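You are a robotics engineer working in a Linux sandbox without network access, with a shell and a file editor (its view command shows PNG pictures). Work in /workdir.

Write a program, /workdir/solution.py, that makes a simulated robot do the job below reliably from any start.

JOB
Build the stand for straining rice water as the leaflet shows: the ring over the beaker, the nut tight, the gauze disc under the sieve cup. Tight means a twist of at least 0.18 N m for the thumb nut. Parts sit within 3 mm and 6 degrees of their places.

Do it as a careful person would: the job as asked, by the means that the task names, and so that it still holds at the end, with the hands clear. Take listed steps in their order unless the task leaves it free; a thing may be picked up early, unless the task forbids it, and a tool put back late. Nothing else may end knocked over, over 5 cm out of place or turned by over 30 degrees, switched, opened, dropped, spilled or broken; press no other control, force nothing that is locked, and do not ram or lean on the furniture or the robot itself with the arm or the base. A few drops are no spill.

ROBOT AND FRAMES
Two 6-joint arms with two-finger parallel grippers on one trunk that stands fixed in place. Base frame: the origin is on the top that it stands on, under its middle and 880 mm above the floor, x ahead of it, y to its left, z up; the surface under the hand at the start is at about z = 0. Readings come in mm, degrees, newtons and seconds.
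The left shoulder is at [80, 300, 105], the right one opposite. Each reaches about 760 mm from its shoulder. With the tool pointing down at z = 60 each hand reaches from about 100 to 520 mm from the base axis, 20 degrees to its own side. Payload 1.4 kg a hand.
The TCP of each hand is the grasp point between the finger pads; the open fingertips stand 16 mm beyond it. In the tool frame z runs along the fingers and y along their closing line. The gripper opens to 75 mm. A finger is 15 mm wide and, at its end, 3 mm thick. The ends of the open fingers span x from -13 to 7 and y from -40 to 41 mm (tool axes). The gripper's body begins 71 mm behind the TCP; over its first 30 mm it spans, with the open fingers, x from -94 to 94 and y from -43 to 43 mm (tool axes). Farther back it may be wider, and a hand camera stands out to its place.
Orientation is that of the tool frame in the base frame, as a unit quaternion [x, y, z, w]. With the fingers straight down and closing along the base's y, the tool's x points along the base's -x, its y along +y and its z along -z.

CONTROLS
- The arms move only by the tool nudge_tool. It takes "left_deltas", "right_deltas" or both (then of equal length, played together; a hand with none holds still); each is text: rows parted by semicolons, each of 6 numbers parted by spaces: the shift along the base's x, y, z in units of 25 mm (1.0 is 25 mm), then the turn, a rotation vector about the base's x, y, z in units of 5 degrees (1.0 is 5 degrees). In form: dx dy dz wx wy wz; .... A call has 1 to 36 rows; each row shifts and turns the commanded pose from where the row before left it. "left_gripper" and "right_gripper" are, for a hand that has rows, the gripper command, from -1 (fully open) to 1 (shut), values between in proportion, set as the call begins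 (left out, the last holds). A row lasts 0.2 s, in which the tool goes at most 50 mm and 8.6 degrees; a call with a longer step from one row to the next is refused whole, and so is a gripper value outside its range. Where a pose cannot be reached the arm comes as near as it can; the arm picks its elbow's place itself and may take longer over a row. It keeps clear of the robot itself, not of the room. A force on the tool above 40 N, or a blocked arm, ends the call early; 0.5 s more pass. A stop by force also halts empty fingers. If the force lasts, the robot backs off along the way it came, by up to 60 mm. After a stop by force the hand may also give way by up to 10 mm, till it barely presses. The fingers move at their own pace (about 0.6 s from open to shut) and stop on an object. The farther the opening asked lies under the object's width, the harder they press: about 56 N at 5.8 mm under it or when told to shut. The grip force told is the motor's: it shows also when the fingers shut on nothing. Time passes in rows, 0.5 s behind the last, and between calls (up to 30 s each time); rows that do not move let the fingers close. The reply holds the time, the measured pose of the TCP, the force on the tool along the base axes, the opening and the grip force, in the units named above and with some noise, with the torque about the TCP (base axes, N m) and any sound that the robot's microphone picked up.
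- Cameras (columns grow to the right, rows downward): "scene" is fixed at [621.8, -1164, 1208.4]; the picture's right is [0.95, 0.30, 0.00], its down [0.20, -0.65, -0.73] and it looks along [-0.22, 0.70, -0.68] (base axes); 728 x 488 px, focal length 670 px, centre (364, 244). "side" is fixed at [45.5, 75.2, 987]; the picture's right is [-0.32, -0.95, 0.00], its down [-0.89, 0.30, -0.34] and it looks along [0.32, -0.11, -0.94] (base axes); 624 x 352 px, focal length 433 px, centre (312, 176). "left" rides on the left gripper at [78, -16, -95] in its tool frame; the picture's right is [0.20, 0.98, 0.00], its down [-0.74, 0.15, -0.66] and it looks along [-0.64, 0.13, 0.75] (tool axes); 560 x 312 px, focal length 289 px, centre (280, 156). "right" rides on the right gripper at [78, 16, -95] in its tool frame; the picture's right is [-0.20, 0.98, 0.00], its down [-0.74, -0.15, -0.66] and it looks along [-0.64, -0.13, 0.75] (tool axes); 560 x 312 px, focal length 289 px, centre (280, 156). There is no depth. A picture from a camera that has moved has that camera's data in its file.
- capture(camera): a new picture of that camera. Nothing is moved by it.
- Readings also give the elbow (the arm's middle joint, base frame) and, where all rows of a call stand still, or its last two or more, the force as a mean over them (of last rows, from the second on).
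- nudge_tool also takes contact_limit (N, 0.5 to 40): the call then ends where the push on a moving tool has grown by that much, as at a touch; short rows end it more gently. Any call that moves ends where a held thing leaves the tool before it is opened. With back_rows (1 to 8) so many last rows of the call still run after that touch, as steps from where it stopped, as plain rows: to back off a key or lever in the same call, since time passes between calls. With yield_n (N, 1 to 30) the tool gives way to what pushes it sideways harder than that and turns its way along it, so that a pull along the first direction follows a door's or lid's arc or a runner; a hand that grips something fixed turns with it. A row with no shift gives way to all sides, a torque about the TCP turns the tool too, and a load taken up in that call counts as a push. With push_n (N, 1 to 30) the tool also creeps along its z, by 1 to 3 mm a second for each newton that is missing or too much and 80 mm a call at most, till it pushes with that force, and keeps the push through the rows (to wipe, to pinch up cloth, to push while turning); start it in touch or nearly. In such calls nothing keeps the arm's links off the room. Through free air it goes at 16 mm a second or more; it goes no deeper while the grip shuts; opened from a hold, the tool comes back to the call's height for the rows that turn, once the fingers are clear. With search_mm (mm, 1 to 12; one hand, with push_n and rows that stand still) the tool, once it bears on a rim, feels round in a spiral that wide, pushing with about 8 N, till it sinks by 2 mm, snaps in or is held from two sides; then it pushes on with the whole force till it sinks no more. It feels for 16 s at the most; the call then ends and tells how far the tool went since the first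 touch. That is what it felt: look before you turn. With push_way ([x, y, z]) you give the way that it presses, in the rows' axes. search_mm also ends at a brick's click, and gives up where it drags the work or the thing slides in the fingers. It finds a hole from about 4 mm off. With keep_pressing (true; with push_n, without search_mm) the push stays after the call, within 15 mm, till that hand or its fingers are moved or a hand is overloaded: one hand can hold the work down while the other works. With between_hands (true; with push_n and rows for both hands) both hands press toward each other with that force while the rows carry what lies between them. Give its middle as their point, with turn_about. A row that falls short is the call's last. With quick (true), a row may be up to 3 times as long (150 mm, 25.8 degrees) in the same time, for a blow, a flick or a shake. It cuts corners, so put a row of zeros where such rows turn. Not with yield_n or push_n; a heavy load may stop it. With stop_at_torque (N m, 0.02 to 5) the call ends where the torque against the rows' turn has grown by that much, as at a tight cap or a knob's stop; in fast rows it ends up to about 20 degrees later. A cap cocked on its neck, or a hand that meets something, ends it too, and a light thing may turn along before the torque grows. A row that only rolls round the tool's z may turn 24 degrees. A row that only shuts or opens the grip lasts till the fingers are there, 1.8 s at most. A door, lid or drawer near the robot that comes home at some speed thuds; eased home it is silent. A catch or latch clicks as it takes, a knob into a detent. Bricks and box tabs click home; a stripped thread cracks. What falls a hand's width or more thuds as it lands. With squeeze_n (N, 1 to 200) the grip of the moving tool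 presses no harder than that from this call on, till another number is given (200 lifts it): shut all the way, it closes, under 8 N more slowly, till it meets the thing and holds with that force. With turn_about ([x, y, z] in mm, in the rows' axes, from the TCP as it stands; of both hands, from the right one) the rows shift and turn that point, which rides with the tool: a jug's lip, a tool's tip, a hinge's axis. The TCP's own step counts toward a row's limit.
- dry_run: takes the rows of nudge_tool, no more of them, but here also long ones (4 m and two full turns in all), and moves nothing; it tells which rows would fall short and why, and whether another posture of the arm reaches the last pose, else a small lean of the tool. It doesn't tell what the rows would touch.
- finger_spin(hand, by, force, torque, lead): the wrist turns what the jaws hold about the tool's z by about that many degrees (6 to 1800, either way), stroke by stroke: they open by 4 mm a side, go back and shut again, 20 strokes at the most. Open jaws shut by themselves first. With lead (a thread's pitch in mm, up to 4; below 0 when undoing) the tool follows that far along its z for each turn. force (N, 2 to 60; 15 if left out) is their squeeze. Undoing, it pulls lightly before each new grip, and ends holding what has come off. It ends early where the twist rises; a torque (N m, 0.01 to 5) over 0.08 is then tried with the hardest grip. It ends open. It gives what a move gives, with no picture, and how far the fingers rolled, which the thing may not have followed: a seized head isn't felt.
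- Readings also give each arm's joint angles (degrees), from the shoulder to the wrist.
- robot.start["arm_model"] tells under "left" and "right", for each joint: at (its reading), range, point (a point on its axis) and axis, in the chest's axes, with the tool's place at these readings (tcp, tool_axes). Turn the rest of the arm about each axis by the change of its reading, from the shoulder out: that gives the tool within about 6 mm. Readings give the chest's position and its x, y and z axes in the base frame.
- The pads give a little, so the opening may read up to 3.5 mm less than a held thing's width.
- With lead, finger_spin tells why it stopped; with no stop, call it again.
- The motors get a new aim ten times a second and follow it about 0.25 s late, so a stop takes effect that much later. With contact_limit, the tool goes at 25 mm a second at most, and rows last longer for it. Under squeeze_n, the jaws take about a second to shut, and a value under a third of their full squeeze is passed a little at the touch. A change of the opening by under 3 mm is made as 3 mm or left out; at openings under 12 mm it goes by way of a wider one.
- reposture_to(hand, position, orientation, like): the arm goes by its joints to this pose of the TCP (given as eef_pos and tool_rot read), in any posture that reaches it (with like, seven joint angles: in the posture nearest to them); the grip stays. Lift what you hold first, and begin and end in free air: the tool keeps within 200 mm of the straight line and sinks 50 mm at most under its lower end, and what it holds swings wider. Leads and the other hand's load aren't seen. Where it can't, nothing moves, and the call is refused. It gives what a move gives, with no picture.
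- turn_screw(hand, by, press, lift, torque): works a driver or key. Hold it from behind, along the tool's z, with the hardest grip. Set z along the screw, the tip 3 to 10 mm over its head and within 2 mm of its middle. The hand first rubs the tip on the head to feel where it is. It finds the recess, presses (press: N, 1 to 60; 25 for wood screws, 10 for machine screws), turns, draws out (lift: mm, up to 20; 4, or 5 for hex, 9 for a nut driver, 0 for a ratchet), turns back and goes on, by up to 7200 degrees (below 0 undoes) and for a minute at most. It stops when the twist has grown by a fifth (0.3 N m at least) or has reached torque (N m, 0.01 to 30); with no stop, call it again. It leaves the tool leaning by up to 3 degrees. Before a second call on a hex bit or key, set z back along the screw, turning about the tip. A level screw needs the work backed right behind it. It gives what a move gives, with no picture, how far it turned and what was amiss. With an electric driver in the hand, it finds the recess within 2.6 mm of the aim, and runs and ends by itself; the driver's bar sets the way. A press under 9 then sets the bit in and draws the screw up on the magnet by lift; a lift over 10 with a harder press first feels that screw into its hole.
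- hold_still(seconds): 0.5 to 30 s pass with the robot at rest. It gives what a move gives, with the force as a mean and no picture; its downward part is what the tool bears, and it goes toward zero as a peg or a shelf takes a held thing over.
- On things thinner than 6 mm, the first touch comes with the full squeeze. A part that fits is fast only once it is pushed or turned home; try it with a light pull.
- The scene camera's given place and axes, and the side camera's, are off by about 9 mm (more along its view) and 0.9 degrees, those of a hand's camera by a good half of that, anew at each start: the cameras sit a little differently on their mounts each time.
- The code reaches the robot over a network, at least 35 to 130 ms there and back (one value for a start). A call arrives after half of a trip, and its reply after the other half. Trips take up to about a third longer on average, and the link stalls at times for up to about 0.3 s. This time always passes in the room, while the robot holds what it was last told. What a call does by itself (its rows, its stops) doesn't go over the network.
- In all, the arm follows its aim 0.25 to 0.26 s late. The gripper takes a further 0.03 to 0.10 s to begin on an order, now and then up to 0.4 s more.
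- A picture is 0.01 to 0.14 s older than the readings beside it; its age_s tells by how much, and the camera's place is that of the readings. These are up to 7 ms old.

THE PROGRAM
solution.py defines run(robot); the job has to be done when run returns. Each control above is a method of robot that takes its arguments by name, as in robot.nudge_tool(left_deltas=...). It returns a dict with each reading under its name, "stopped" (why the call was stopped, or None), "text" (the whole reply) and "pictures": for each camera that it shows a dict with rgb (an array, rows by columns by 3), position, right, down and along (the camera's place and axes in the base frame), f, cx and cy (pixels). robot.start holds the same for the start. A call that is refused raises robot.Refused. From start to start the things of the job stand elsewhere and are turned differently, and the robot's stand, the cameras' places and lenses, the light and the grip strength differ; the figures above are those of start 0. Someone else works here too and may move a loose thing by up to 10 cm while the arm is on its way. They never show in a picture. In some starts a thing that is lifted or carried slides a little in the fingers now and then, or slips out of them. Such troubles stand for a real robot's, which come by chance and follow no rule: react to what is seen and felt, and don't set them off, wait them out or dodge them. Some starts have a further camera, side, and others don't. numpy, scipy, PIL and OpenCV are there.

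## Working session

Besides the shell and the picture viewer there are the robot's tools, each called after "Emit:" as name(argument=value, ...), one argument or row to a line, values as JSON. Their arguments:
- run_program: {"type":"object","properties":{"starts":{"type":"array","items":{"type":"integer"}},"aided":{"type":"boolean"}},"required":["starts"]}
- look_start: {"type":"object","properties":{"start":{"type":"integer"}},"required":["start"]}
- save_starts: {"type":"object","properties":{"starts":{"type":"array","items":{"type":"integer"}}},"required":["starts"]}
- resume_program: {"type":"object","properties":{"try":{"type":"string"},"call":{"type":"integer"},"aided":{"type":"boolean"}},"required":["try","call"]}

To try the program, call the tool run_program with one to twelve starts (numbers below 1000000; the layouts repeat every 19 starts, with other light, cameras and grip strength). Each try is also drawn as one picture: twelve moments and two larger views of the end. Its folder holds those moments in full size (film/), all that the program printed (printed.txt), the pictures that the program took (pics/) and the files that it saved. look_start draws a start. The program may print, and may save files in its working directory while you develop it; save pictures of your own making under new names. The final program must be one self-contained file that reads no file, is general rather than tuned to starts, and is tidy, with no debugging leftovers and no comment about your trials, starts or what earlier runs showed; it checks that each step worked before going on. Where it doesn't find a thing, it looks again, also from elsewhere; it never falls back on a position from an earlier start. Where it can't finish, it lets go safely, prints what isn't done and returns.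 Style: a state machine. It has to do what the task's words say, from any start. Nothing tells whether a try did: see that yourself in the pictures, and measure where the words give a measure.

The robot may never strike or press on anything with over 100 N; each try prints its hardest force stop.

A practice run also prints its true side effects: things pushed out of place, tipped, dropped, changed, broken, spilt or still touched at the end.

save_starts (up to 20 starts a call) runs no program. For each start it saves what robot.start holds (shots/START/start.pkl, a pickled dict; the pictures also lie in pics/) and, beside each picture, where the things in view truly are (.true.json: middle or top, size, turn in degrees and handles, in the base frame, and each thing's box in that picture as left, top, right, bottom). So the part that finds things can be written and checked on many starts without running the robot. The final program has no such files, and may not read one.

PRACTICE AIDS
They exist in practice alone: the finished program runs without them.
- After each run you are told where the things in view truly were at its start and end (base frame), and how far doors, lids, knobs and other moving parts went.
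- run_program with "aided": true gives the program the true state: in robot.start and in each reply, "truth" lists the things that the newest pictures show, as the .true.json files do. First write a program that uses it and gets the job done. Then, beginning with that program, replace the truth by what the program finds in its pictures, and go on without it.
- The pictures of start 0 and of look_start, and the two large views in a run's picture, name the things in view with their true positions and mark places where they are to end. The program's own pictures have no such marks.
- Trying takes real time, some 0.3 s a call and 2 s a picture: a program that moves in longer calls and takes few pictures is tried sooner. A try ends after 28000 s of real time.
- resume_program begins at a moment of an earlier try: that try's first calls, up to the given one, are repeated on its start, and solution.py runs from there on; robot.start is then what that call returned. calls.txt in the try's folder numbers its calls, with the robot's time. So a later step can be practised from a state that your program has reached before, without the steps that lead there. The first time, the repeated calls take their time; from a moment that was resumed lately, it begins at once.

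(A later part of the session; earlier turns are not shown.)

```bash
cd /workdir; cat src/20_things.py; cat dev/drop.py; cat dev/lostall.sh; cat build.py
```

```text
# ------------------------------------------------------------------------------------------------------ things

BOARD_HALF, BOARD_TOP, BOARD_COLOUR = (150, 210), 12, np.array([.87, 1, 1.11])
UPRIGHT, ON_SIDE, INVERTED = turn([0, 0, 0]), turn([0, 90, 0]), turn([0, 180, 0])
BEARINGS = np.arange(0, 360, 15)


@dataclass(eq=False)
class Grip:
    """A family of ways to hold a part, in the part's frame."""
    point: tuple            # between the pads; turns with the bearing about the part's axis
    bite: float             # how far the fingertips reach beyond that point
    width: float
    opening: float
    bearings: object
    pitches: object
    cost: float = 0
    roll: float = 0         # about the fingers; without it they close at right angles to the part's axis

    def hold(self, yaw, pitch):
        return (pose(place(yawed(yaw), self.point), aim(yaw, pitch)) @ yawed(self.roll)
                @ pose((.5, 0, self.bite - FINGERTIP)))


@dataclass
class Thing:
    mesh: Mesh
    colour: str
    bulk: list              # solids for collision checks
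    home: object = None     # where the board holds it
    lines: object = None    # printed lines (starts, ends) by which a clear thing is seen

    def facing(self, eye, outward=-1):
        """Which of the printed lines are seen squarely enough to show, and face the eye by at least so much."""
        sights = unit(eye - self.lines[0])
        return (abs(sights[:, 2]) < .85) & ((sights * unit(self.lines[0] * [1, 1, 0])).sum(1) >= outward)


@dataclass
class Part(Thing):
    base: str = ''          # the thing that it is put on
    seat: tuple = ()        # its place on that thing
    headings: object = ()   # the ways that it may be turned there; none for a round part
    key: float = 0          # the level of the part that meets the guide of its place
    entry: float = 0        # height over its place at which it does so
    stages: tuple = ()      # heights over its place at which it is lined up; it comes in at the first
    draw: float = 25        # how far it is lifted straight from where it lies
    slack: float = 1        # sideways error that its guide takes up with ease
    push: float = 5         # N
    squeeze: float = 30     # N
    threaded: bool = False
    grips: tuple = ()
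    rests: tuple = (UPRIGHT,)       # its axes in each way that it can lie on a flat top

    def grounded(self, lies):
        """The poses with these axes in which the part touches the ground, with its middle over the origin."""
        T = pose(R=lies)
        T[:, :2, 3] = -place(T, self.mesh.centre[2] * Z)[:, :2]
        T[:, 2, 3] = -place(T, self.mesh.corners)[..., 2].min(1)
        return T

    def lies(self, rest):
        """The poses of a rest at all bearings that make a difference."""
        yaws = BEARINGS if len(self.headings) or abs(rest[2, 2]) < .9 else [0]
        return self.grounded(turn(np.outer(yaws, Z)) @ rest)

    def rolled(self, T):
        """The same pose of a part that is alike all round, turned about its axis as in its rest on the side."""
        if tilt(T) < 30 or len(self.headings) == 1:
            return T
        angle = np.arctan2(-T[2, 1], -T[2, 0]) / RAD
        return T @ yawed(angle - wrap(angle, 90) * (len(self.headings) == 4))

    def leanings(self, rest, count=300):
        """Poses spread evenly over all the ways in which the part may lean from a rest."""
        size, way, yaw = (np.outer(np.arange(count) + .5, [.8192, .6710, .5497]) % 1).T
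        leans = np.c_[np.cos(2 * np.pi * way), np.sin(2 * np.pi * way), 0 * way] * 50 * size[:, None]
        return self.grounded(turn(np.outer(360 * yaw, Z)) @ turn(leans) @ rest)


def hoops(*rings):
    starts = [circle(radius, z, 48) for radius, z in rings]
    return np.array([np.vstack(starts), np.vstack([np.roll(ring, -1, 0) for ring in starts])])


FIXTURES = {
    'board': Thing(Mesh(box(-150, 150, -210, 210, 0, 12)), 'slate', [Block((-150, -210, 0), (150, 210, 12))], pose()),
    'foot': Thing(
        Mesh(slab((-45, 45, -75, 75, 0), (-45, 45, -75, 75, 12.6), (-43.6, 43.6, -73.6, 73.6, 14)),
             lathe([(19, 14), (18, 14), (18, 56), (13.4, 56), (11.4, 53), (11.4, 14)], (0, 46), 4),
             lathe([(34, 14), (33, 14), (33, 22), (28.75, 22), (26.75, 19), (26.75, 14), (26, 14)], (0, -28))),
        'crimson', [Block((-45, -75, 0), (45, 75, 14)), Block((-18, 28, 0), (18, 64, 56)), rod(33, 0, 22, (0, -28))],
        pose((20, 0, 12))),
    'holder': Thing(Mesh(lathe([(20, 0), (20, 22), (12, 22), (12, 0)], sides=4)), 'wood',
                    [Block((-20, -20, 0), (20, 20, 22))], pose((118, 40, 12))),
    'tripod': Thing(Mesh(lathe([(31, 47), (39, 47), (39, 58), (31, 58), (31, 47)])), 'wood',
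                    [rod(40, 0, 58)], pose((105, 155, 12))),
    'peg': Thing(Mesh(lathe([(0, 0), (2.5, 0), (2.5, 7), (0, 7)], sides=12)), 'wood', [rod(4, 0, 7)],
                 pose((118, -45, 12))),
    'bars': Thing(Mesh(box(-11, 11, 38, 46, 0, 8), box(-37, 37, -42, -34, 0, 8)), 'wood',
                  [Block((-11, 38, 0), (11, 46, 8)), Block((-37, -42, 0), (37, -34, 8))], pose((-100, 0, 12))),
}

# Room kept free for what stands round the board: low things left and right, a shelf, the leaflet.
SURROUNDINGS = [
    (Block((-230, -520, 0), (200, -300, 95)), pose()),
    (Block((-50, -520, 0), (200, -226, 95)), pose()),
    (Block((-190, 208, 0), (0, 440, 24)), pose()),
    (Block((-150, 390, 215), (300, 700, 700)), pose()),
    (Block((0, -500, 0), (200, 500, 320)), pose((176, 0, 0), turn(28 * Y))),
]

CUP_BODY = Mesh(lathe([(0, 0), (37, 0), (42, 12), (42, 34), (0, 34)], sides=24))
CUP_HANDLE = loft([[(85.5, 5.4, z), (76, 10.5, z), (40, 10.5, z), (40, -10.5, z), (76, -10.5, z), (85.5, -5.4, z)]
                   for z in (25.5, 30.8)])

PARTS = {
    'post': Part(
        Mesh(lathe([(0, 0), (11, 0), (11, 127), (6.75, 127), (6.75, 144), (5.5, 146), (0, 146)], sides=4),
             lathe([(2.8, 146), (2.8, 158), (0, 158)], sides=16)),
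        'brown', [Block((-11, -11, 0), (11, 11, 127)), rod(8, 127, 146), rod(3, 146, 158)], pose((118, 40, 12)),
        base='foot', seat=(0, 46, 14), headings=range(0, 360, 90), entry=42, stages=(66, 48),
        draw=40, slack=1, push=8, squeeze=45,
        grips=(Grip((0, 0, 100), 16, 22, 56, range(0, 360, 90), range(10, 70, 5)),
               *(Grip((0, 0, z), 7, 22, 44, range(0, 360, 90), [*range(-140, -35, 10), *range(40, 145, 10)],
                      1 + abs(z - 75) / 60) for z in (20, 45, 70, 90, 112))),
        rests=(UPRIGHT, ON_SIDE)),
    'beaker': Part(
        Mesh(lathe([(0, 0), (25.7, 0), (28.5, 85), (27.3, 85), (24.5, 3), (0, 3)])), 'line', [rod(28.5, 0, 85)],
        lines=hoops((26.25, 16.25), (26.75, 32.25), (27.25, 48.25), (27.75, 64.25)),
        base='foot', seat=(0, -28, 14), entry=8, stages=(32, 14), draw=30, slack=1.2, push=3, squeeze=15,
        grips=(Grip((0, 0, 62), 13, 55, 75, BEARINGS, range(10, 95, 5)),
               Grip((0, 0, 50), 13, 54, 75, BEARINGS, [*range(-115, -40, 10), *range(95, 120, 10)], 1)),
        rests=(UPRIGHT, turn([0, 88.1, 0]))),
    'ring': Part(
        Mesh(lathe([(7, 0), (14, 0), (14, 20), (7, 20), (7, 0)], sides=4), box(-9, 9, -37.5, -13.5, 0, 10),
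             lathe([(30.7, 0), (39, 0), (39, 10), (32.7, 10), (30.7, 8), (30.7, 0)], (0, -74))),
        'pale', [Block((-14, -14, 0), (14, 14, 20)), Block((-9, -40, 0), (9, 0, 10)),
                 Tube((30.7, 39), (0, 10), (0, -74))], pose((-100, 49.5, 20)),
        base='post', seat=(0, 0, 127), headings=(0,), entry=19, stages=(50, 38, 24),
        draw=30, slack=.6, push=6, squeeze=50,
        grips=(Grip((0, 0, 17.5), 4, 28, 48, (0, 180), range(0, 60, 5)),
               Grip((0, 0, 11), 8, 28, 50, (90, 270), range(0, 60, 5)))),
    'nut': Part(
        Mesh(lathe([(3, 8), (3, 0), (9.7, 0), (9.7, 4), (13, 4), (13.8, 5), (13.8, 15), (13, 16), (3, 16), (3, 8)])),
        'gold', [rod(14, 0, 16)],
        base='post', seat=(0, 0, 147), entry=11, stages=(32, 16), slack=.5, push=3, squeeze=30, threaded=True,
        grips=(Grip((0, 0, 11), 5, 28, 48, BEARINGS, range(0, 95, 5)),
               Grip((0, 0, 10), 4, 28, 48, BEARINGS, [*range(-75, -40, 5), *range(105, 140, 5)], 1),
               *(Grip((0, 0, 8), 3, 16, 36, BEARINGS, [90], 1.5, roll) for roll in (90, -90))),
        rests=(UPRIGHT, ON_SIDE, INVERTED)),
    'cone': Part(
        Mesh(lathe([(0, 0), (5, 0), (6, 18), (30, 48), (30, 56), (38.8, 56), (38.8, 92), (37, 92), (37, 58.5),
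                    (31, 58.5), (29, 50), (0, 20)])),
        'green', [Tube((37, 38.8), (56, 92)), rod(38.8, 56, 58.5), rod(30, 36, 56), rod(14, 0, 36)],
        pose((105, 155, 14)),
        base='ring', seat=(0, -74, -46), key=48, entry=8, stages=(72, 30, 14),
        draw=70, slack=1.2, push=3, squeeze=25,
        grips=(*(Grip((0, side * 37.7, 84), 9, 2, 26, BEARINGS, range(10, 80, 5)) for side in (1, -1)),
               Grip((0, 0, 12), 6, 11, 40, BEARINGS, range(90, 160, 10), 1)),
        rests=(turn([0, 59, 0]), ON_SIDE)),
    'disc': Part(
        Mesh(lathe([(0, 0), (34.4, 0), (34.4, 4.7), (28.8, 4.7), (28.8, 1), (6, 1), (6, 18), (0, 18)])),
        'pale', [rod(34.4, 0, 4.5), rod(6, 0, 18)],
        base='cone', seat=(0, 0, 58.5), entry=33.5, stages=(54, 39), slack=1.2, push=1.5, squeeze=25,
        grips=(Grip((0, 0, 13.5), 5, 12, 30, BEARINGS, range(0, 50, 5)),)),
    'cup': Part(
        Mesh(lathe([(0, 0), (33, 0), (36, 4), (36, 12), (41.3, 12), (41.3, 34), (38.8, 34), (38.8, 14.25),
                    (31.5, 14.25), (31.5, 2), (0, 2)]),
             CUP_HANDLE),
        'yellow', [Tube((38.8, 41.3), (12, 34)), rod(38, 0, 14.3), Block((40, -10.5, 25), (85.5, 10.5, 31))],
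        base='cone', seat=(0, 0, 80), headings=(-90,), entry=12, stages=(34, 17),
        slack=1, push=4, squeeze=35,
        grips=tuple(Grip((0, side * 39.9, 27), 8, 2.5, 26, BEARINGS, range(0, 65, 5)) for side in (1, -1))),
    'lid': Part(
        Mesh(lathe([(0, 0), (35, 0), (38, 3), (38, 7), (43, 7), (43, 10.7), (7.9, 12.7), (7.9, 31), (0, 31)])),
        'brown', [rod(43, 0, 12.7), rod(7.9, 0, 31)],
        base='cup', seat=(0, 0, 27), entry=7, stages=(28, 12), slack=1, push=4, squeeze=30,
        grips=(Grip((0, 0, 24), 8, 16, 40, BEARINGS, range(0, 65, 5)),)),
}
THINGS = {**FIXTURES, **PARTS}


def over_board(points, margin=0):
    return (abs(points[..., :2]) < np.add(BOARD_HALF, margin)).all(-1)


# ----------------------------------------------------------------------------------------------------- gripper

FINGERTIP = 16
# sections of a finger: z, least and greatest x, inner and outer y from the pad
FINGER = np.array([(-63, -93, 7, 4.3, 24.3), (-56, -90, 7, 3.8, 23), (-50, -65, 7.2, 3.4, 21.4),
                   (-12.7, -27, 7, 0, 6.4), (FINGERTIP, -5, 4.7, 0, 3.2)])
ROLL_AXIS = -43.5
PALM = Mesh(box(-92, 4, -44, 44, -86, -64), lathe([(0, -190), (30, -190), (30, -86), (0, -86)], (ROLL_AXIS, 0), 12))
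# spheres (x, y, z, radius) round the gripper's body and the camera with its bracket
PALM_BALLS = np.vstack([grid(np.linspace(-86, -2, 7), np.linspace(-38, 38, 6), [-72], [10]),
                        grid((-80, -8), (-30, 0, 30), [-88], [16]), grid([ROLL_AXIS], [0], (-115, -145, -175), [42]),
                        [(10, 0, -120, 28), (45, 0, -115, 30), (84, 0, -104, 40)]])
SPARE = .2      # share of their radii that the spheres can do without at a pinch


@functools.lru_cache(None)
def finger_mesh(opening):
    half = opening / 2
    return Mesh(slab(*[(x0, x1, half + y0, half + y1, z) for z, x0, x1, y0, y1 in FINGER]),
                slab(*[(x0, x1, -half - y1, -half - y0, z) for z, x0, x1, y0, y1 in FINGER]))


def finger_points(*openings):
    points = []
    for opening, z in itertools.product(openings, (-56, -47, -34, -22, -12, -3, 4, 10, FINGERTIP)):
        x0, x1, y0, y1 = (np.interp(z, FINGER[:, 0], FINGER[:, i]) for i in range(1, 5))
        points += [(x, side * (opening / 2 + y), z) for side in (1, -1)
                   for x, y in ((x0, y0), (x1, y0), (x0, y1), (x1, y1), ((x0 + x1) / 2, y1))]
    return np.array(points)
def setup(job):
    rng = np.random.default_rng(int(abs(job.robot.start['left_eef_pos'][1]) * 1000 + job.robot.start['right_eef_pos'][2] * 77))
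    left = set(globals().get('DROPS', PARTS)); old = Mover.follow
    def follow(self, hand, path, *a, **k):
        import inspect
        names = [f.function for f in inspect.stack()[:7]]
        if job.name in left and job.belief.holders.get(job.name) == hand and 'carry' in names and 'travel' in names:
            left.discard(job.name); share = rng.uniform(.25, .85); old(self, hand, path[:max(int(share * len(path)), 2)], free=False)
            say('DROP', job.name, '%.2f' % share, p6(job.belief.pose(job.name))); print('dropping', job.name, origin(job.belief.pose(job.name)).round())
            w = self.arms[hand].width
            self.send(hand, [self.arms[hand].command] * 3, **{hand + '_gripper': float(max(1 - 2 * (w + 10) / WIDEST, -1))})
            self.send(hand, [self.arms[hand].command] * 2, **{hand + '_gripper': 1.})
            raise Setback('injected')
        return old(self, hand, path, *a, **k)
    Mover.follow = follow
export OMP_NUM_THREADS=1 OPENBLAS_NUM_THREADS=1
echo "$@" | tr ' ' '\n' | xargs -P2 -n1 python3 /workdir/dev/lost.py 2>&1 | sort
"""build.py [final] [from=RUN:CALL[:STATE]] [extra.py ...]"""
import glob,sys,pickle,zlib,base64,numpy as np
src=''.join(open(f).read() for f in sorted(glob.glob('/workdir/src/*.py')))
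if 'final' not in sys.argv:
    src+=open('/workdir/dev/hook.py').read()
    for a in sys.argv[1:]:
        if a.startswith('from='):
            run,call,*state=a[5:].split(':'); run=sorted((glob.glob('/workdir/runs/%s'%run) or glob.glob('/workdir/runs/*%s*'%run)))[-1]
            start,points,truth=pickle.load(open(run+'/points.pkl','rb')); start=dict(start)
            start['pictures']={h:dict(start['pictures'][h],rgb=0*start['pictures'][h]['rgb']) for h in('left','right')}
            src+='\nRESUME=%r\n'%base64.b85encode(zlib.compress(pickle.dumps((start,points[int(call)],{k:v for k,v in truth.items() if 'board' in k}))))
            if state: src+='STATE=%r\n'%state[0]
            print('resume',run,call,points[int(call)][0])
        else: src+='\n'+open(a).read()
open('/workdir/solution.py','w').write(src); compile(src,'solution.py','exec'); print(len(src.splitlines()),'lines')
```

```bash
cd /workdir; cat src/50_plan.py; cat dev/lost.py; cat dev/hook.py
```

```text
# ---------------------------------------------------------------------------------------------------- planning

@dataclass
class Plan:
    hand: str
    grip: Grip
    hold: object        # the tool in the part's frame
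    spin: float = 0     # the part's turn on its place
    stop: object = None     # where it is set down for a new grasp, if it can't go to its place at once


LIMB_BALLS = 10     # so many of an arm's spheres lie on its upper arm and forearm


def backed(tools, distance):
    """Tool poses drawn back from a grasp, half along the fingers and half upward."""
    return pose(origin(tools) + distance * unit(Z - tools[..., :3, 2]), axes(tools))


@functools.lru_cache(None)
def holds(name):
    """All the grips and tool poses, in the part's frame, at which the open gripper keeps clear of the part."""
    found = []
    for grip in PARTS[name].grips:
        tools = grip.hold(*grid(grip.bearings, grip.pitches).T)
        balls = np.vstack([PALM_BALLS, np.pad(finger_points(grip.opening), ((0, 0), (0, 1)), constant_values=1)])
        room = np.min([solid.distance(place(tools, balls[:, :3])) - balls[:, 3] for solid in PARTS[name].bulk], (0, 2))
        found += [(grip, tool) for tool in tools[room > 0]]
    return found


class Planner:
    """Chooses grasps, viewpoints and ways that the arms can reach and that touch nothing."""

    def __init__(self, arms, belief, eyes):
        self.arms, self.belief, self.eyes = arms, belief, eyes
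        self.random = np.random.default_rng(0)
        self.unknown = 0        # height up to which a part that isn't found yet may stand anywhere

    @contextlib.contextmanager
    def keeping_above(self, height):
        self.unknown = height
        try:
            yield
        finally:
            self.unknown = 0

    def solve(self, hand, goals, *options):
        return self.arms[hand].chain.solve(inverse(self.belief.values['base']) @ goals, *options)

    def tools(self, hand, joints):
        return self.belief.values['base'] @ self.arms[hand].chain.tool(joints)

    def balls(self, hand, joints, openings, load=True):
        """Centres and radii of spheres that cover an arm, its fingers and what it holds."""
        chain = self.arms[hand].chain
        links = self.belief.values['base'] @ chain.links(joints)
        shoulder, elbow, wrist, side = chain.points[1:5]
        limbs = [(1, np.linspace(shoulder, elbow, 5)[1:], 48), (2, np.linspace(elbow, wrist, 7)[1:], 52),
                 (3, side[None], 44)]
        points = [finger_points(*openings)]
        for name, holder in self.belief.holders.items():
            if load and holder == hand:
                points.append(place(self.belief.values[name], PARTS[name].mesh.samples))
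        points = np.vstack(points)
        centres = [place(links[..., i, :, :], middles) for i, middles, _ in limbs]
        centres.append(place(links[..., 5, :, :] @ chain.end, np.vstack([PALM_BALLS[:, :3], points])))
        radii = [np.full(len(middles), radius) for _, middles, radius in limbs] + [PALM_BALLS[:, 3], 0 * points[:, 0]]
        return np.concatenate(centres, -2), np.concatenate(radii)

    def from_own_arm(self, hand, joints, points):
        """How far points keep from the upper arm and the shoulder's stand."""
        chain, base = self.arms[hand].chain, self.belief.values['base']
        shoulder, elbow = np.moveaxis(place(base @ chain.links(joints)[..., 1, :, :], chain.points[1:3]), -2, 0)
        offsets, bone = points - shoulder[..., None, :], (elbow - shoulder)[..., None, :]
        shares = np.clip((offsets * bone).sum(-1) / (bone ** 2).sum(-1), 0, 1)
        stand = rod(68, 0, 130, place(base, chain.points[0])[:2])
        return np.minimum(norm(offsets - shares[..., None] * bone) - 44, stand.distance(points))

    def obstacles(self, skip=()):
        solids = [([solid], T) for solid, T in SURROUNDINGS] + [([rod(45, 0, 900)], self.belief.values['base'])]
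        if 'top' not in skip:
            solids.append(([Block((-999, -999, -99), (999, 999, 0))], pose()))
        solids += [(thing.bulk, self.belief.pose(name)) for name, thing in THINGS.items()
                   if name in self.belief and name not in self.belief.holders and name not in skip]
        return [(bulk, inverse(T)) for bulk, T in solids]

    def clearance(self, hand, openings=(), load=True, skip=(), beside=None, coarse=False):
        """Gives a function that tells how far postures of an arm keep from each of the other things.

        Beside lists the postures of the other arm, if not its present one; coarse heeds only the arms' thick parts.
        """
        obstacles, other = self.obstacles(skip), OTHER[hand]
        beside = np.reshape([self.belief.joints(other)] if beside is None else beside, (-1, 6))
        others, sizes = self.balls(other, beside, [self.arms[other].width])
        chosen = (sizes > 15) | (np.arange(len(sizes)) % 4 == 0) & (not coarse)
        others, sizes = others[:, chosen].reshape(-1, 3), np.tile(np.maximum(sizes[chosen], 6), len(others))

        def distances(joints, scale=1):
            centres, radii = self.balls(hand, joints, openings or [self.arms[hand].width], load)
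            limbs = np.where(np.arange(len(radii)) < LIMB_BALLS, 999, 0)
            gaps = [self.from_own_arm(hand, joints, centres) + limbs, centres[..., 2] - self.unknown + limbs]
            for bulk, T in obstacles:
                local = centres @ axes(T).T + origin(T)
                gaps += [solid.distance(local) for solid in bulk]
            gaps = [(each - np.multiply.outer(scale, radii)).min(-1) for each in gaps]
            if coarse:
                centres, radii = centres[..., radii > 15, :], radii[radii > 15]
            squares = (centres ** 2).sum(-1)[..., None] - 2 * centres @ others.T + (others ** 2).sum(-1)
            apart = (np.sqrt(np.maximum(squares, 0)) - sizes - radii[:, None]).min((-1, -2), initial=999)
            return np.stack(np.broadcast_arrays(*gaps, apart - (45 if coarse else 25)), -1)
        return distances

    def resting(self, hand):
        """The posture in which an arm is folded and swung as far out of the way as its surroundings allow."""
        postures = grid(range(-30, 16, 5), [-32], [110], [78], [90], [0])
        room = self.clearance(hand, [WIDEST], False, PARTS, beside=[])(postures).min(-1)
        return postures[np.argmax(np.minimum(room, 14))]

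    def route(self, hand, goal):
        """Postures from the present one to the goal, between which the joints can move evenly."""
        chain, start, distance = self.arms[hand].chain, self.belief.joints(hand), self.clearance(hand)
        ends = np.array([start, goal])
        tips, room = origin(chain.tool(ends)), distance(ends)
        lever = np.array([7, 7, 6, 4, 3.5, 2])

        def length(corners):
            return norm(np.diff(corners, axis=0) * lever).sum()

        def clear(postures, wanted):
            needed = (room - 1 + .2 * norm(origin(chain.tool(postures))[:, None] - tips)[..., None]).min(1)
            return (distance(postures) >= np.minimum(needed, wanted)).all()

        def free(corners, wanted):
            return clear(np.vstack([np.linspace(a, b, int(norm((b - a) * lever) / 14) + 2)
                                    for a, b in zip(corners, corners[1:])]), wanted)

        def shortened(corners, wanted):
            for _ in range(60 * (len(corners) > 2)):
                marks = np.sort(self.random.uniform(-.2, len(corners) - .8, 2)).clip(0, len(corners) - 1)
                cut = [np.array([np.interp(mark, range(len(corners)), column) for column in corners.T]) for mark in marks]
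                shorter = np.array([*corners[:int(np.ceil(marks[0]))], *cut, *corners[int(marks[1]) + 1:]])
                if length(shorter) < length(corners) - 8 and free(cut, wanted):
                    corners = shorter
            return corners

        def detour(near, least=.15):
            size = self.random.uniform(least ** .5, 1) ** 2
            joints = near + size * (self.random.normal(size=6) * [14, 14, 18, 20, 12, 12] + [0, -18, 5, -5, 0, 0])
            return np.clip(joints, chain.low + 6, chain.high - 6)

        ups, downs = (chain.solve(raised(chain.tool(end), np.c_[[35, 70, 110, 160, 220]]), end, 0)[0] for end in ends)
        ways = [[detour(start + self.random.uniform(.1, .9) * (goal - start))] for _ in range(150)]
        ways += [[detour(start), detour(goal)] for _ in range(200)]
        for up, down in itertools.product(ups, downs):
            ways += [[up, down]] + [[up, detour((up + down) / 2), down] for _ in range(6)]
        ways = [ends] + sorted((np.array([start, *way, goal]) for way in ways), key=length)
        for wanted in (25, 12):
            for corners in ways:
                if clear(corners, wanted) and free(corners, wanted):
                    return shortened(corners, wanted + 5)
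        trees = [[start]], [[goal]]     # ever more free ways that lead away from either end
        for i in range(1200):
            own, other = trees[i % 2], trees[1 - i % 2]
            way = own[self.random.integers(len(own))]
            way = way + [detour(way[-1], .04)]
            if free(way[-2:], 10):
                own.append(way)
                back = min(other, key=lambda back: norm((back[-1] - way[-1]) * lever))
                if free([way[-1], back[-1]], 10):
                    return shortened(np.array(way + back[::-1])[::1 - i % 2 * 2], 15)
        raise NoWay(f'no free way for the {hand} arm')

    def strain(self, name, hand, grip, tools, rise, back=35):
        """Cost of gripping a part at each tool pose, and of coming from above or behind; infinite if it can't be."""
        marks = np.round(tools[..., :3, :] * [50, 50, 50, 1] + .123).reshape(-1, 12)
        _, first, copies = np.unique(marks, axis=0, return_index=True, return_inverse=True)
        distinct = tools.reshape(-1, 4, 4)[first]
        cost = np.full(len(distinct), np.inf)
        fit = np.flatnonzero(distinct[:, 2, 2] < -.25)
        if len(fit):
            stations = np.array([distinct, backed(distinct, back), raised(distinct, rise)])
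            joints, margins = self.solve(hand, stations[:, fit])
            margin = margins.min(0)
            fit, joints, margin = fit[margin > 3], joints[:, margin > 3], margin[margin > 3]
        if len(fit):
            openings = np.linspace(grip.width, grip.opening, 3).tolist()
            room = self.clearance(hand, openings, False, [name], [self.resting(OTHER[hand])], True)
            room, bare = room(joints, np.array([1, 1 - SPARE])[:, None, None]).min((1, 3))
            cost[fit] = np.where(bare > 0, np.maximum(1 - room / 6, 0) ** 2 + .3 * ramp(room, 22, 6), np.inf)
            cost[fit] += ramp(margin, 13, 3) ** 2
            cost[fit] += (abs(joints[0, :, 5]) / 120) ** 2 / 2 + (abs(joints[0, :, 4] - 90) / 60) ** 2 / 2
        return cost[copies.ravel()].reshape(tools.shape[:-2])

    def costs(self, name, plans, poses, rise):
        """Strain for each of the part's poses (rows) and each plan's hold (columns)."""
        costs = []
        for (hand, grip), group in itertools.groupby(plans, lambda plan: (plan.hand, plan.grip)):
            costs.append(self.strain(name, hand, grip, poses[:, None] @ np.array([plan.hold for plan in group]), rise))
        return np.hstack(costs)

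    def stops(self, name):
        """Poses in which a part can lie free on the board, and a part that lies on its side also in front of it."""
        part, obstacles = PARTS[name], self.obstacles([name, 'board', 'top'])

        def room(points):
            return np.min([solid.distance(place(T, points.reshape(-1, 3))).reshape(points.shape[:-1])
                           for bulk, T in obstacles for solid in bulk], 0)
        spots = grid(range(-100, 101, 10), range(-160, 161, 10), [BOARD_TOP])
        free, poses = np.minimum(room(spots + 5 * Z), 75) - norm(spots) / 50, []
        for _ in range(3):
            spot = spots[np.argmax(free)]
            free[norm(spots - spot) < 70] = -99
            poses += [pose(spot) @ part.lies(rest) for rest in part.rests]
        if tilt(self.belief.pose(name)) > 30:
            poses += [pose((-200, y, 0)) @ part.lies(rest) for y in (-70, 70) for rest in part.rests]
        poses = np.concatenate(poses)
        points = place(poses, part.mesh.samples)
        beside = (points[..., 2].min(1) > BOARD_TOP / 2) | ~over_board(points, 10).any(1)
        return poses[(room(points).min(1) > 8) & beside]

    def taking(self, name, shun=()):
        """A plan for each hold, and the cost of taking the part so from where it lies."""
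        plans = [Plan(hand, grip, hold) for hand in HANDS for grip, hold in holds(name)]
        extras = [plan.grip.cost + plan.hold[2, 2] / 2 + .5 + sum(norm(gap(plan.hold, T)[3:]) < 25 for T in shun)
                  for plan in plans]
        return plans, self.costs(name, plans, self.belief.pose(name)[None], PARTS[name].draw)[0] + extras

    def plan(self, name, seat, held=None, shun=(), ahead=(), aside=False):
        """The best way to bring a part to its seat, or to a stop on the way or aside.

        Held is the plan of a part that is in hand, and shun lists holds that have failed. Ahead tells where other
        parts will stand when it is this one's turn.
        """
        part, now = PARTS[name], self.belief.pose(name)
        plans, taking = self.taking(name, shun)
        if held:
            plans, taking = plans + [held], np.r_[taking + np.inf, 0]
        spins = np.array(part.headings if len(part.headings) else BEARINGS)
        with self.belief.supposing(ahead):
            putting = self.costs(name, plans, seat @ yawed(spins), part.stages[0])
        putting += abs(wrap(spins + heading(seat) - heading(now)))[:, None] / 400
        spins, putting = spins[np.argmin(putting, 0)], putting.min(0)
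        totals = taking + putting + (np.inf if aside or ahead else 0)
        best = np.argmin(totals)
        cost, choice = totals[best], replace(plans[best], spin=spins[best], stop=None)
        stops, firsts = self.stops(name), np.argsort(taking)[:min(np.isfinite(taking).sum(), 60)]
        if cost > 2.5 and len(stops) and len(firsts):
            firsts, seconds = np.sort(firsts), np.flatnonzero(np.isfinite(putting))
            there = taking[firsts] + self.costs(name, [plans[i] for i in firsts], stops, 30)
            onward = np.full(len(stops), 12.)
            useful = np.flatnonzero(np.isfinite(there.min(1)))
            if len(useful) and len(seconds) and not aside:
                with self.belief.supposing(ahead):
                    again = self.costs(name, [plans[i] for i in seconds], stops[useful], part.draw)
                onward[useful] = np.minimum(onward[useful], (again + putting[seconds]).min(1))
            totals = there + (onward + tilt(stops) / 90)[:, None] + 1
            stop, first = np.unravel_index(np.argmin(totals), totals.shape)
            if totals[stop, first] < cost:
                cost, choice = totals[stop, first], replace(plans[firsts[first]], stop=stops[stop])
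        if not np.isfinite(cost):
            raise Setback('no way to grip and place it')
        return choice

    def sweep(self, name, hand, grip, hold):
        """The longest run of turns about the upright through which a hand can follow a round part that it holds so."""
        turns = np.arange(-150, 151, 5) - bearing(hold)
        fits = np.isfinite(self.strain(name, hand, grip, yawed(turns, origin(self.belief.pose(name))) @ hold, 6, 6))
        runs = np.split(turns, np.flatnonzero(np.diff(fits)) + 1)[int(not fits[0])::2]
        return max(runs, key=len, default=[])

    def viewpoints(self, hand, targets, distances, hidden=(), across=None, tried=(), later=()):
        """The best postures whose camera sees the target points, if possible at right angles to the way across."""
        belief, view = self.belief, copy.copy(self.eyes.views[hand])
        yaw, pitch, reach = grid(range(-135, 136, 15), range(-25, 56, 10), distances).T
        cameras = pose(R=aim(yaw, pitch)) @ belief.values[hand, 'mount']
        sights = axes(cameras) @ unit(np.array([0, -.15, 1]))
        cameras = pose(targets.mean(0) - reach[:, None] * sights, axes(cameras))
        tools = cameras @ inverse(belief.values[hand, 'mount'])
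        joints, margin = self.solve(hand, tools)
        fit = np.flatnonzero((margin > 5) & (origin(tools)[:, 2] > 85) & (sights[:, 2] < -.25))
        room = self.clearance(hand, [WIDEST], beside=[belief.joints(OTHER[hand]), *later])(joints[fit]).min(-1)
        fit, room = fit[room > 22], room[room > 22]
        scores = -reach[fit] / 500 - ramp(room, 45, 22) * .2 - abs(sights[fit, 2] + .5) * .4
        if across is not None:
            scores -= (unit(sights[fit, :2]) @ unit(across[:2])) ** 2 * .6
        for eye in tried:
            scores -= ramp(norm(origin(cameras[fit]) - eye), 120, 0)
        bodies, ranked = self.eyes.bodies(hand, *hidden), []
        for k in np.argsort(-scores)[:40]:
            view.pose = cameras[fit[k]]
            pixels = view.pixels(targets)
            depths = view.depths(bodies + [(finger_mesh(WIDEST), tools[fit[k]])], pixels)
            seen = view.holds(pixels, 15) & (depths > view.local(targets)[:, 2])
            landmarks = view.holds(view.pixels(place(FIXTURES['foot'].home, FIXTURES['foot'].mesh.samples)))
            ranked.append((scores[k] + 1.5 * seen.mean() + .4 * landmarks.mean(), fit[k]))
        return [joints[k] for _, k in sorted(ranked, reverse=True)[:4]]
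"""lost.py [RUN...]: replays the search for dropped parts on the first pictures that showed their place"""
exec(open('/workdir/dev/show.py').read().split("if __name__")[0])
import re,time
np.set_printoptions(precision=1,suppress=True,linewidth=200)
TN={'post':'square post','cone':'filter cone','lid':'sieve lid','nut':'thumb nut','disc':'gauze disc','ring':'ring arm','cup':'sieve cup','beaker':'measuring beaker'}
def cases(run):
    log=open(find(run)+'/log.txt').read().splitlines(); R=None
    for i,l in enumerate(log):
        if ' DROP ' in l or 'left the tool' in l:
            call=int(l.split()[0]); name=next(re.search(r"== recover \['(\w+)",m)[1] for m in log[i:] if '== recover' in m)
            end=next((int(m.split()[0]) for m in log[i:] if '== grasp' in m),10**6); R=R or Rec(run)
            hand='left' if 'left_deltas' in R.calls[call][1] else 'right'
            snaps=[n for n in R.snaps if call<n['call']<=end]; true=None; kept=[]; j=None
            for n in snaps:
                t=n['truth'].get(TN[name])
                if t and t['call']>call: true=t; B=np.array(n['truth']['strainer parts board']['centre'])*[1,1,0]; break
            if not true: continue
            c=np.array(true['centre'])-B
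            for n in snaps[:10]:
                k=R.job(n)
                if name in k.belief: k.belief.forget(name)
                v=k.eyes.keep(n['hands'][0]); px=v.pixels(c[None])
                if v.holds(px,25)[0] and v.depths(k.eyes.bodies(name,'board',*HANDS),px)[0]>v.local(c)[2]-10: kept.append(v); j=k
                if len(kept)==VIEWS: break
            if j: yield run,call,name,j,kept,np.array(R.calls[call][2][hand+'_eef_pos'])-B,c,true['tilt']
VIEWS=int(os.environ.get('VIEWS',2))
def score(j,name,c,t):
    if name not in j.belief: return 'NONE'
    T=j.belief.pose(name); e=norm(place(T,PARTS[name].mesh.centre)-c)
    return ('ok ' if e<5 and abs(tilt(T)-t)<8 else 'BAD')+' e%.0f t%.0f'%(e,tilt(T))
if __name__=='__main__':
    for run in sys.argv[1:]:
        for run,call,name,j,kept,near,c,t in cases(run):
            if os.environ.get('ONLY',name)!=name: continue
            t0=time.time(); j.eyes.search(kept,name,near,[j.seat(name)],leaning=True)
            print(run,call,name,'views',len(kept),'true',c,t,'=>',score(j,name,c,t),'%.0fs'%(time.time()-t0),flush=True)


# ======================= development hook (not part of the final program)
import pickle, time, traceback, copy
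np.set_printoptions(precision=1, suppress=True, linewidth=220)
LOG = open('log.txt', 'w')
TRUTH, SNAPS, JOB, RATES = {}, [], [], []
TNAME = {'post': 'square post', 'cone': 'filter cone', 'lid': 'sieve lid', 'nut': 'thumb nut', 'disc': 'gauze disc', 'ring': 'ring arm', 'cup': 'sieve cup', 'beaker': 'measuring beaker', 'foot': 'stand foot'}
class Recorder:
    def __init__(self, robot):
        self.robot, self.start, self.Refused, self.calls, self.shots = robot, robot.start, robot.Refused, [], 0
        self.calls.append(('start', {}, robot.start)); self.truth(robot.start)
    def truth(self, r):
        t = r.get('truth')
        if t:
            for x in (t['things'] if isinstance(t, dict) else t): TRUTH[x['name']] = dict(x, call=len(self.calls))
    def __getattr__(self, name):
        def call(**kw):
            try: r = getattr(self.robot, name)(**kw)
            except self.Refused as e:
                self.calls.append((name, kw, str(e))); say('REFUSED', name, str(e)[:200]); raise
            slim = dict(r); slim['pictures'] = {k: {a: b for a, b in v.items() if a != 'rgb'} for k, v in (r.get('pictures') or {}).items()}
            self.shots += len(slim['pictures']); self.truth(r)
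            self.calls.append((name, kw, slim))
            if r.get('stopped'): say('STOPPED', r['stopped'])
            for line in r.get('text', '').splitlines():
                if 'sound' in line or 'heard' in line: say('SOUND', line)
            return r
        return call
def say(*a):
    print('%3d' % (len(JOB[0].robot.calls) - 1), *a, file=LOG); LOG.flush()
def wrap_method(cls, name, after, before=None):
    if not hasattr(cls, name): return
    old = getattr(cls, name)
    def new(self, *a, **k):
        if before: before(self, *a, **k)
        n = len(JOB[0].robot.calls); out = old(self, *a, **k); after(self, out, len(JOB[0].robot.calls) - n, *a, **k); return out
    new.__name__ = name; setattr(cls, name, new)
def p6(T): return np.r_[origin(T), rotvec(axes(T))]
POINTS = {}
def checkpoint(j):
    skip = ('robot', 'arms', 'belief', 'eyes', 'planner', 'mover', 'views', 'chain', 'plan', 'random')
    d = {k: {a: b for a, b in vars(o).items() if a not in skip} for k, o in dict(job=j, belief=j.belief, eyes=j.eyes, **j.arms).items()}
    d['belief']['covariance'] = d['belief']['covariance'].astype(np.float32)
    if j.plan: d['plan'] = dict(vars(j.plan), grip=next((n, i) for n in PARTS for i, g in enumerate(PARTS[n].grips) if g is j.plan.grip))
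    return pickle.dumps(d)
def resume(j, data):
    d = pickle.loads(data); d['belief']['covariance'] = d['belief']['covariance'].astype(float)
    for k, o in dict(job=j, belief=j.belief, eyes=j.eyes, **j.arms).items(): vars(o).update(d[k])
    if 'plan' in d: n, i = d['plan']['grip']; j.plan = Plan(**dict(d['plan'], grip=PARTS[n].grips[i]))
    for h in HANDS: j.eyes.views[h] = View(j.robot.start['pictures'][h])
def state_hook(name):
    old = getattr(Job, name)
    def new(self):
        POINTS[len(self.robot.calls) - 1] = (name, checkpoint(self))
        say('==', name, [self.name], 't=%s' % next((c[2]['t'] for c in self.robot.calls[::-1] if isinstance(c[2], dict) and 't' in c[2]), 0)); return old(self)
    new.__name__ = name; setattr(Job, name, new)
for _n in 'centre survey choose seek approach grasp lift carry align insert release check recover screw stroke tighten finish set_down review give_up advance withdraw abandon report'.split():
    if hasattr(Job, _n): state_hook(_n)
def versus(name):
    t, b = TRUTH.get(TNAME.get(name)), TRUTH.get('strainer parts board'); j = JOB[0]
    if not t or not b or name not in j.belief or t['call'] < len(j.robot.calls) - 3: return ''
    T = j.belief.pose(name); c = np.array(t['centre']) - np.array(b['centre']) * [1, 1, 0]
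    return 'TRUE %s t%s y%s err %s t%.0f' % (c, t['tilt'], t['yaw'], place(T, THINGS[name].mesh.centre) - c, tilt(T))
def snap(self, hands, focus=None, *a, **k):
    j = JOB[0]; b = self.belief
    SNAPS.append(dict(call=len(j.robot.calls), shot=j.robot.shots, hands=list(hands), focus=focus, args=(a, k), saved=b.save(), holders=dict(b.holders), seen_at=dict(b.seen_at),
                      arms={h: {k: copy.copy(v) for k, v in vars(a).items() if k != 'chain'} for h, a in self.arms.items()},
                      eyes={k: copy.copy(v) for k, v in vars(self).items() if k not in ('robot', 'arms', 'belief', 'views')}))
def after_look(self, out, n, hands, focus=None, *a, **k):
    j = JOB[0]; s = ''; SNAPS[-1]['after'] = self.belief.save(); SNAPS[-1]['truth'] = copy.deepcopy(TRUTH)
    if focus and focus in self.belief:
        if focus in self.belief.holders and j.plan and j.todo and focus == j.name:
            s = 'misfit %s slip %s' % (j.misfit(), gap(inverse(j.plan.hold), self.belief.values[focus]))
        else: s = 'at %s' % p6(self.belief.pose(focus))
    say('look', ''.join(h[0] for h in hands), focus, out, s, versus(focus), '|', ' '.join(RATES)); RATES.clear()
wrap_method(Eyes, 'look', after_look, snap)
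def after_fit(self, out, n, hands, names, *a, **k): RATES.append('%s=%.2f' % (names[0][:4] if len(names) == 1 else 'fix', out))
wrap_method(Eyes, 'fit', after_fit)
def after_rate(self, out, n, hands, name, *a, **k): RATES[-1] += '(%.1f)' % out
wrap_method(Eyes, 'rate', after_rate)
def after_search(self, out, n, hands, name, *a, **k):
    say('search', name, out, p6(self.belief.pose(name)) if name in self.belief else '', versus(name), '|', ' '.join(RATES[-6:])); RATES.clear()
wrap_method(Eyes, 'search', after_search)
def after_trim(self, out, n, hand, goal, key, tol, *a, **k):
    T = self.belief.pose(hand); say('trim', out, n, np.r_[place(T, key) - place(goal, key), gap(goal, T)[3:]])
wrap_method(Mover, 'trim', after_trim)
def after_line(self, out, n, hand, goal, *a, **k): say('line', hand[0], 'off', gap(goal, self.belief.pose(hand)), 'F', self.arms[hand].wrench[:3], 'w', self.arms[hand].width)
wrap_method(Mover, 'line', after_line)
def after_swing(self, out, n, hand, centre, angle, *a, **k):
    arm = self.arms[hand]
    with np.printoptions(precision=2): say('swing %.0f to %.1f' % (angle, bearing(self.belief.pose(hand))), 'tcp', place(self.belief.pose(hand), (0, 0, 11)) - centre, 'F', arm.wrench[:3].round(1), 'T', arm.wrench[3:], 'lag', arm.command - arm.reading, 'w', arm.width)
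wrap_method(Mover, 'swing', after_swing)
def after_push(self, out, n, hand, *a, **k):
    j = JOB[0]; say('dip/press', a[1:], j.misfit() if j.name in self.belief else '')
wrap_method(Mover, 'dip', after_push); wrap_method(Mover, 'press', after_push)
def after_jaws(self, out, n, hand, *a, **k): say('jaws', hand[0], a, self.arms[hand].width)
wrap_method(Mover, 'jaws', after_jaws)
def after_plan(self, p, n, name, seat, *a, **k):
    g = seat @ yawed(p.spin) if p.stop is None else p.stop
    say('plan', p.hand, 'pitch %.0f bearing %.0f > %.0f' % (tilt(p.hold @ pose(R=np.diag([-1, 1, -1.]))), bearing(self.belief.pose(name) @ p.hold), bearing(g @ p.hold)), '' if p.stop is None else 'STOP %s' % p6(p.stop))
wrap_method(Planner, 'plan', after_plan)
def after_route(self, out, n, hand, goal, *a, **k): say('route', hand[0], len(out), 'to', origin(self.tools(hand, goal)).round(), goal.round())
wrap_method(Planner, 'route', after_route)
def run(robot):
    rec = Recorder(robot); t0 = time.process_time(); state = None
    if 'RESUME' in globals():
        import base64, zlib
        rec.start, (state, data), TRUTH0 = pickle.loads(zlib.decompress(base64.b85decode(RESUME))); rec.calls[0] = ('start', {}, rec.start); TRUTH.update(TRUTH0)
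    job = Job(rec); JOB[:] = [job]
    try:
        if state: resume(job, data); job.mover.read(robot.start) if 't' in robot.start else None
        if 'setup' in globals(): setup(job)
        job.run(getattr(job, globals().get('STATE', state)) if state else job.survey)
    except Exception:
        print(traceback.format_exc()[-1200:])
    finally:
        print('calls', len(rec.calls), 'pictures', rec.shots, 'cpu %.0f' % (time.process_time() - t0))
        pickle.dump((rec.calls, SNAPS), open('calls.pkl', 'wb')); pickle.dump((rec.start, POINTS, TRUTH), open('points.pkl', 'wb')); LOG.close()

_adv = Job.advance
def advance(self):
    say('DONE', self.name, self.faults(self.name), versus(self.name)); return _adv(self)
Job.advance = advance
```

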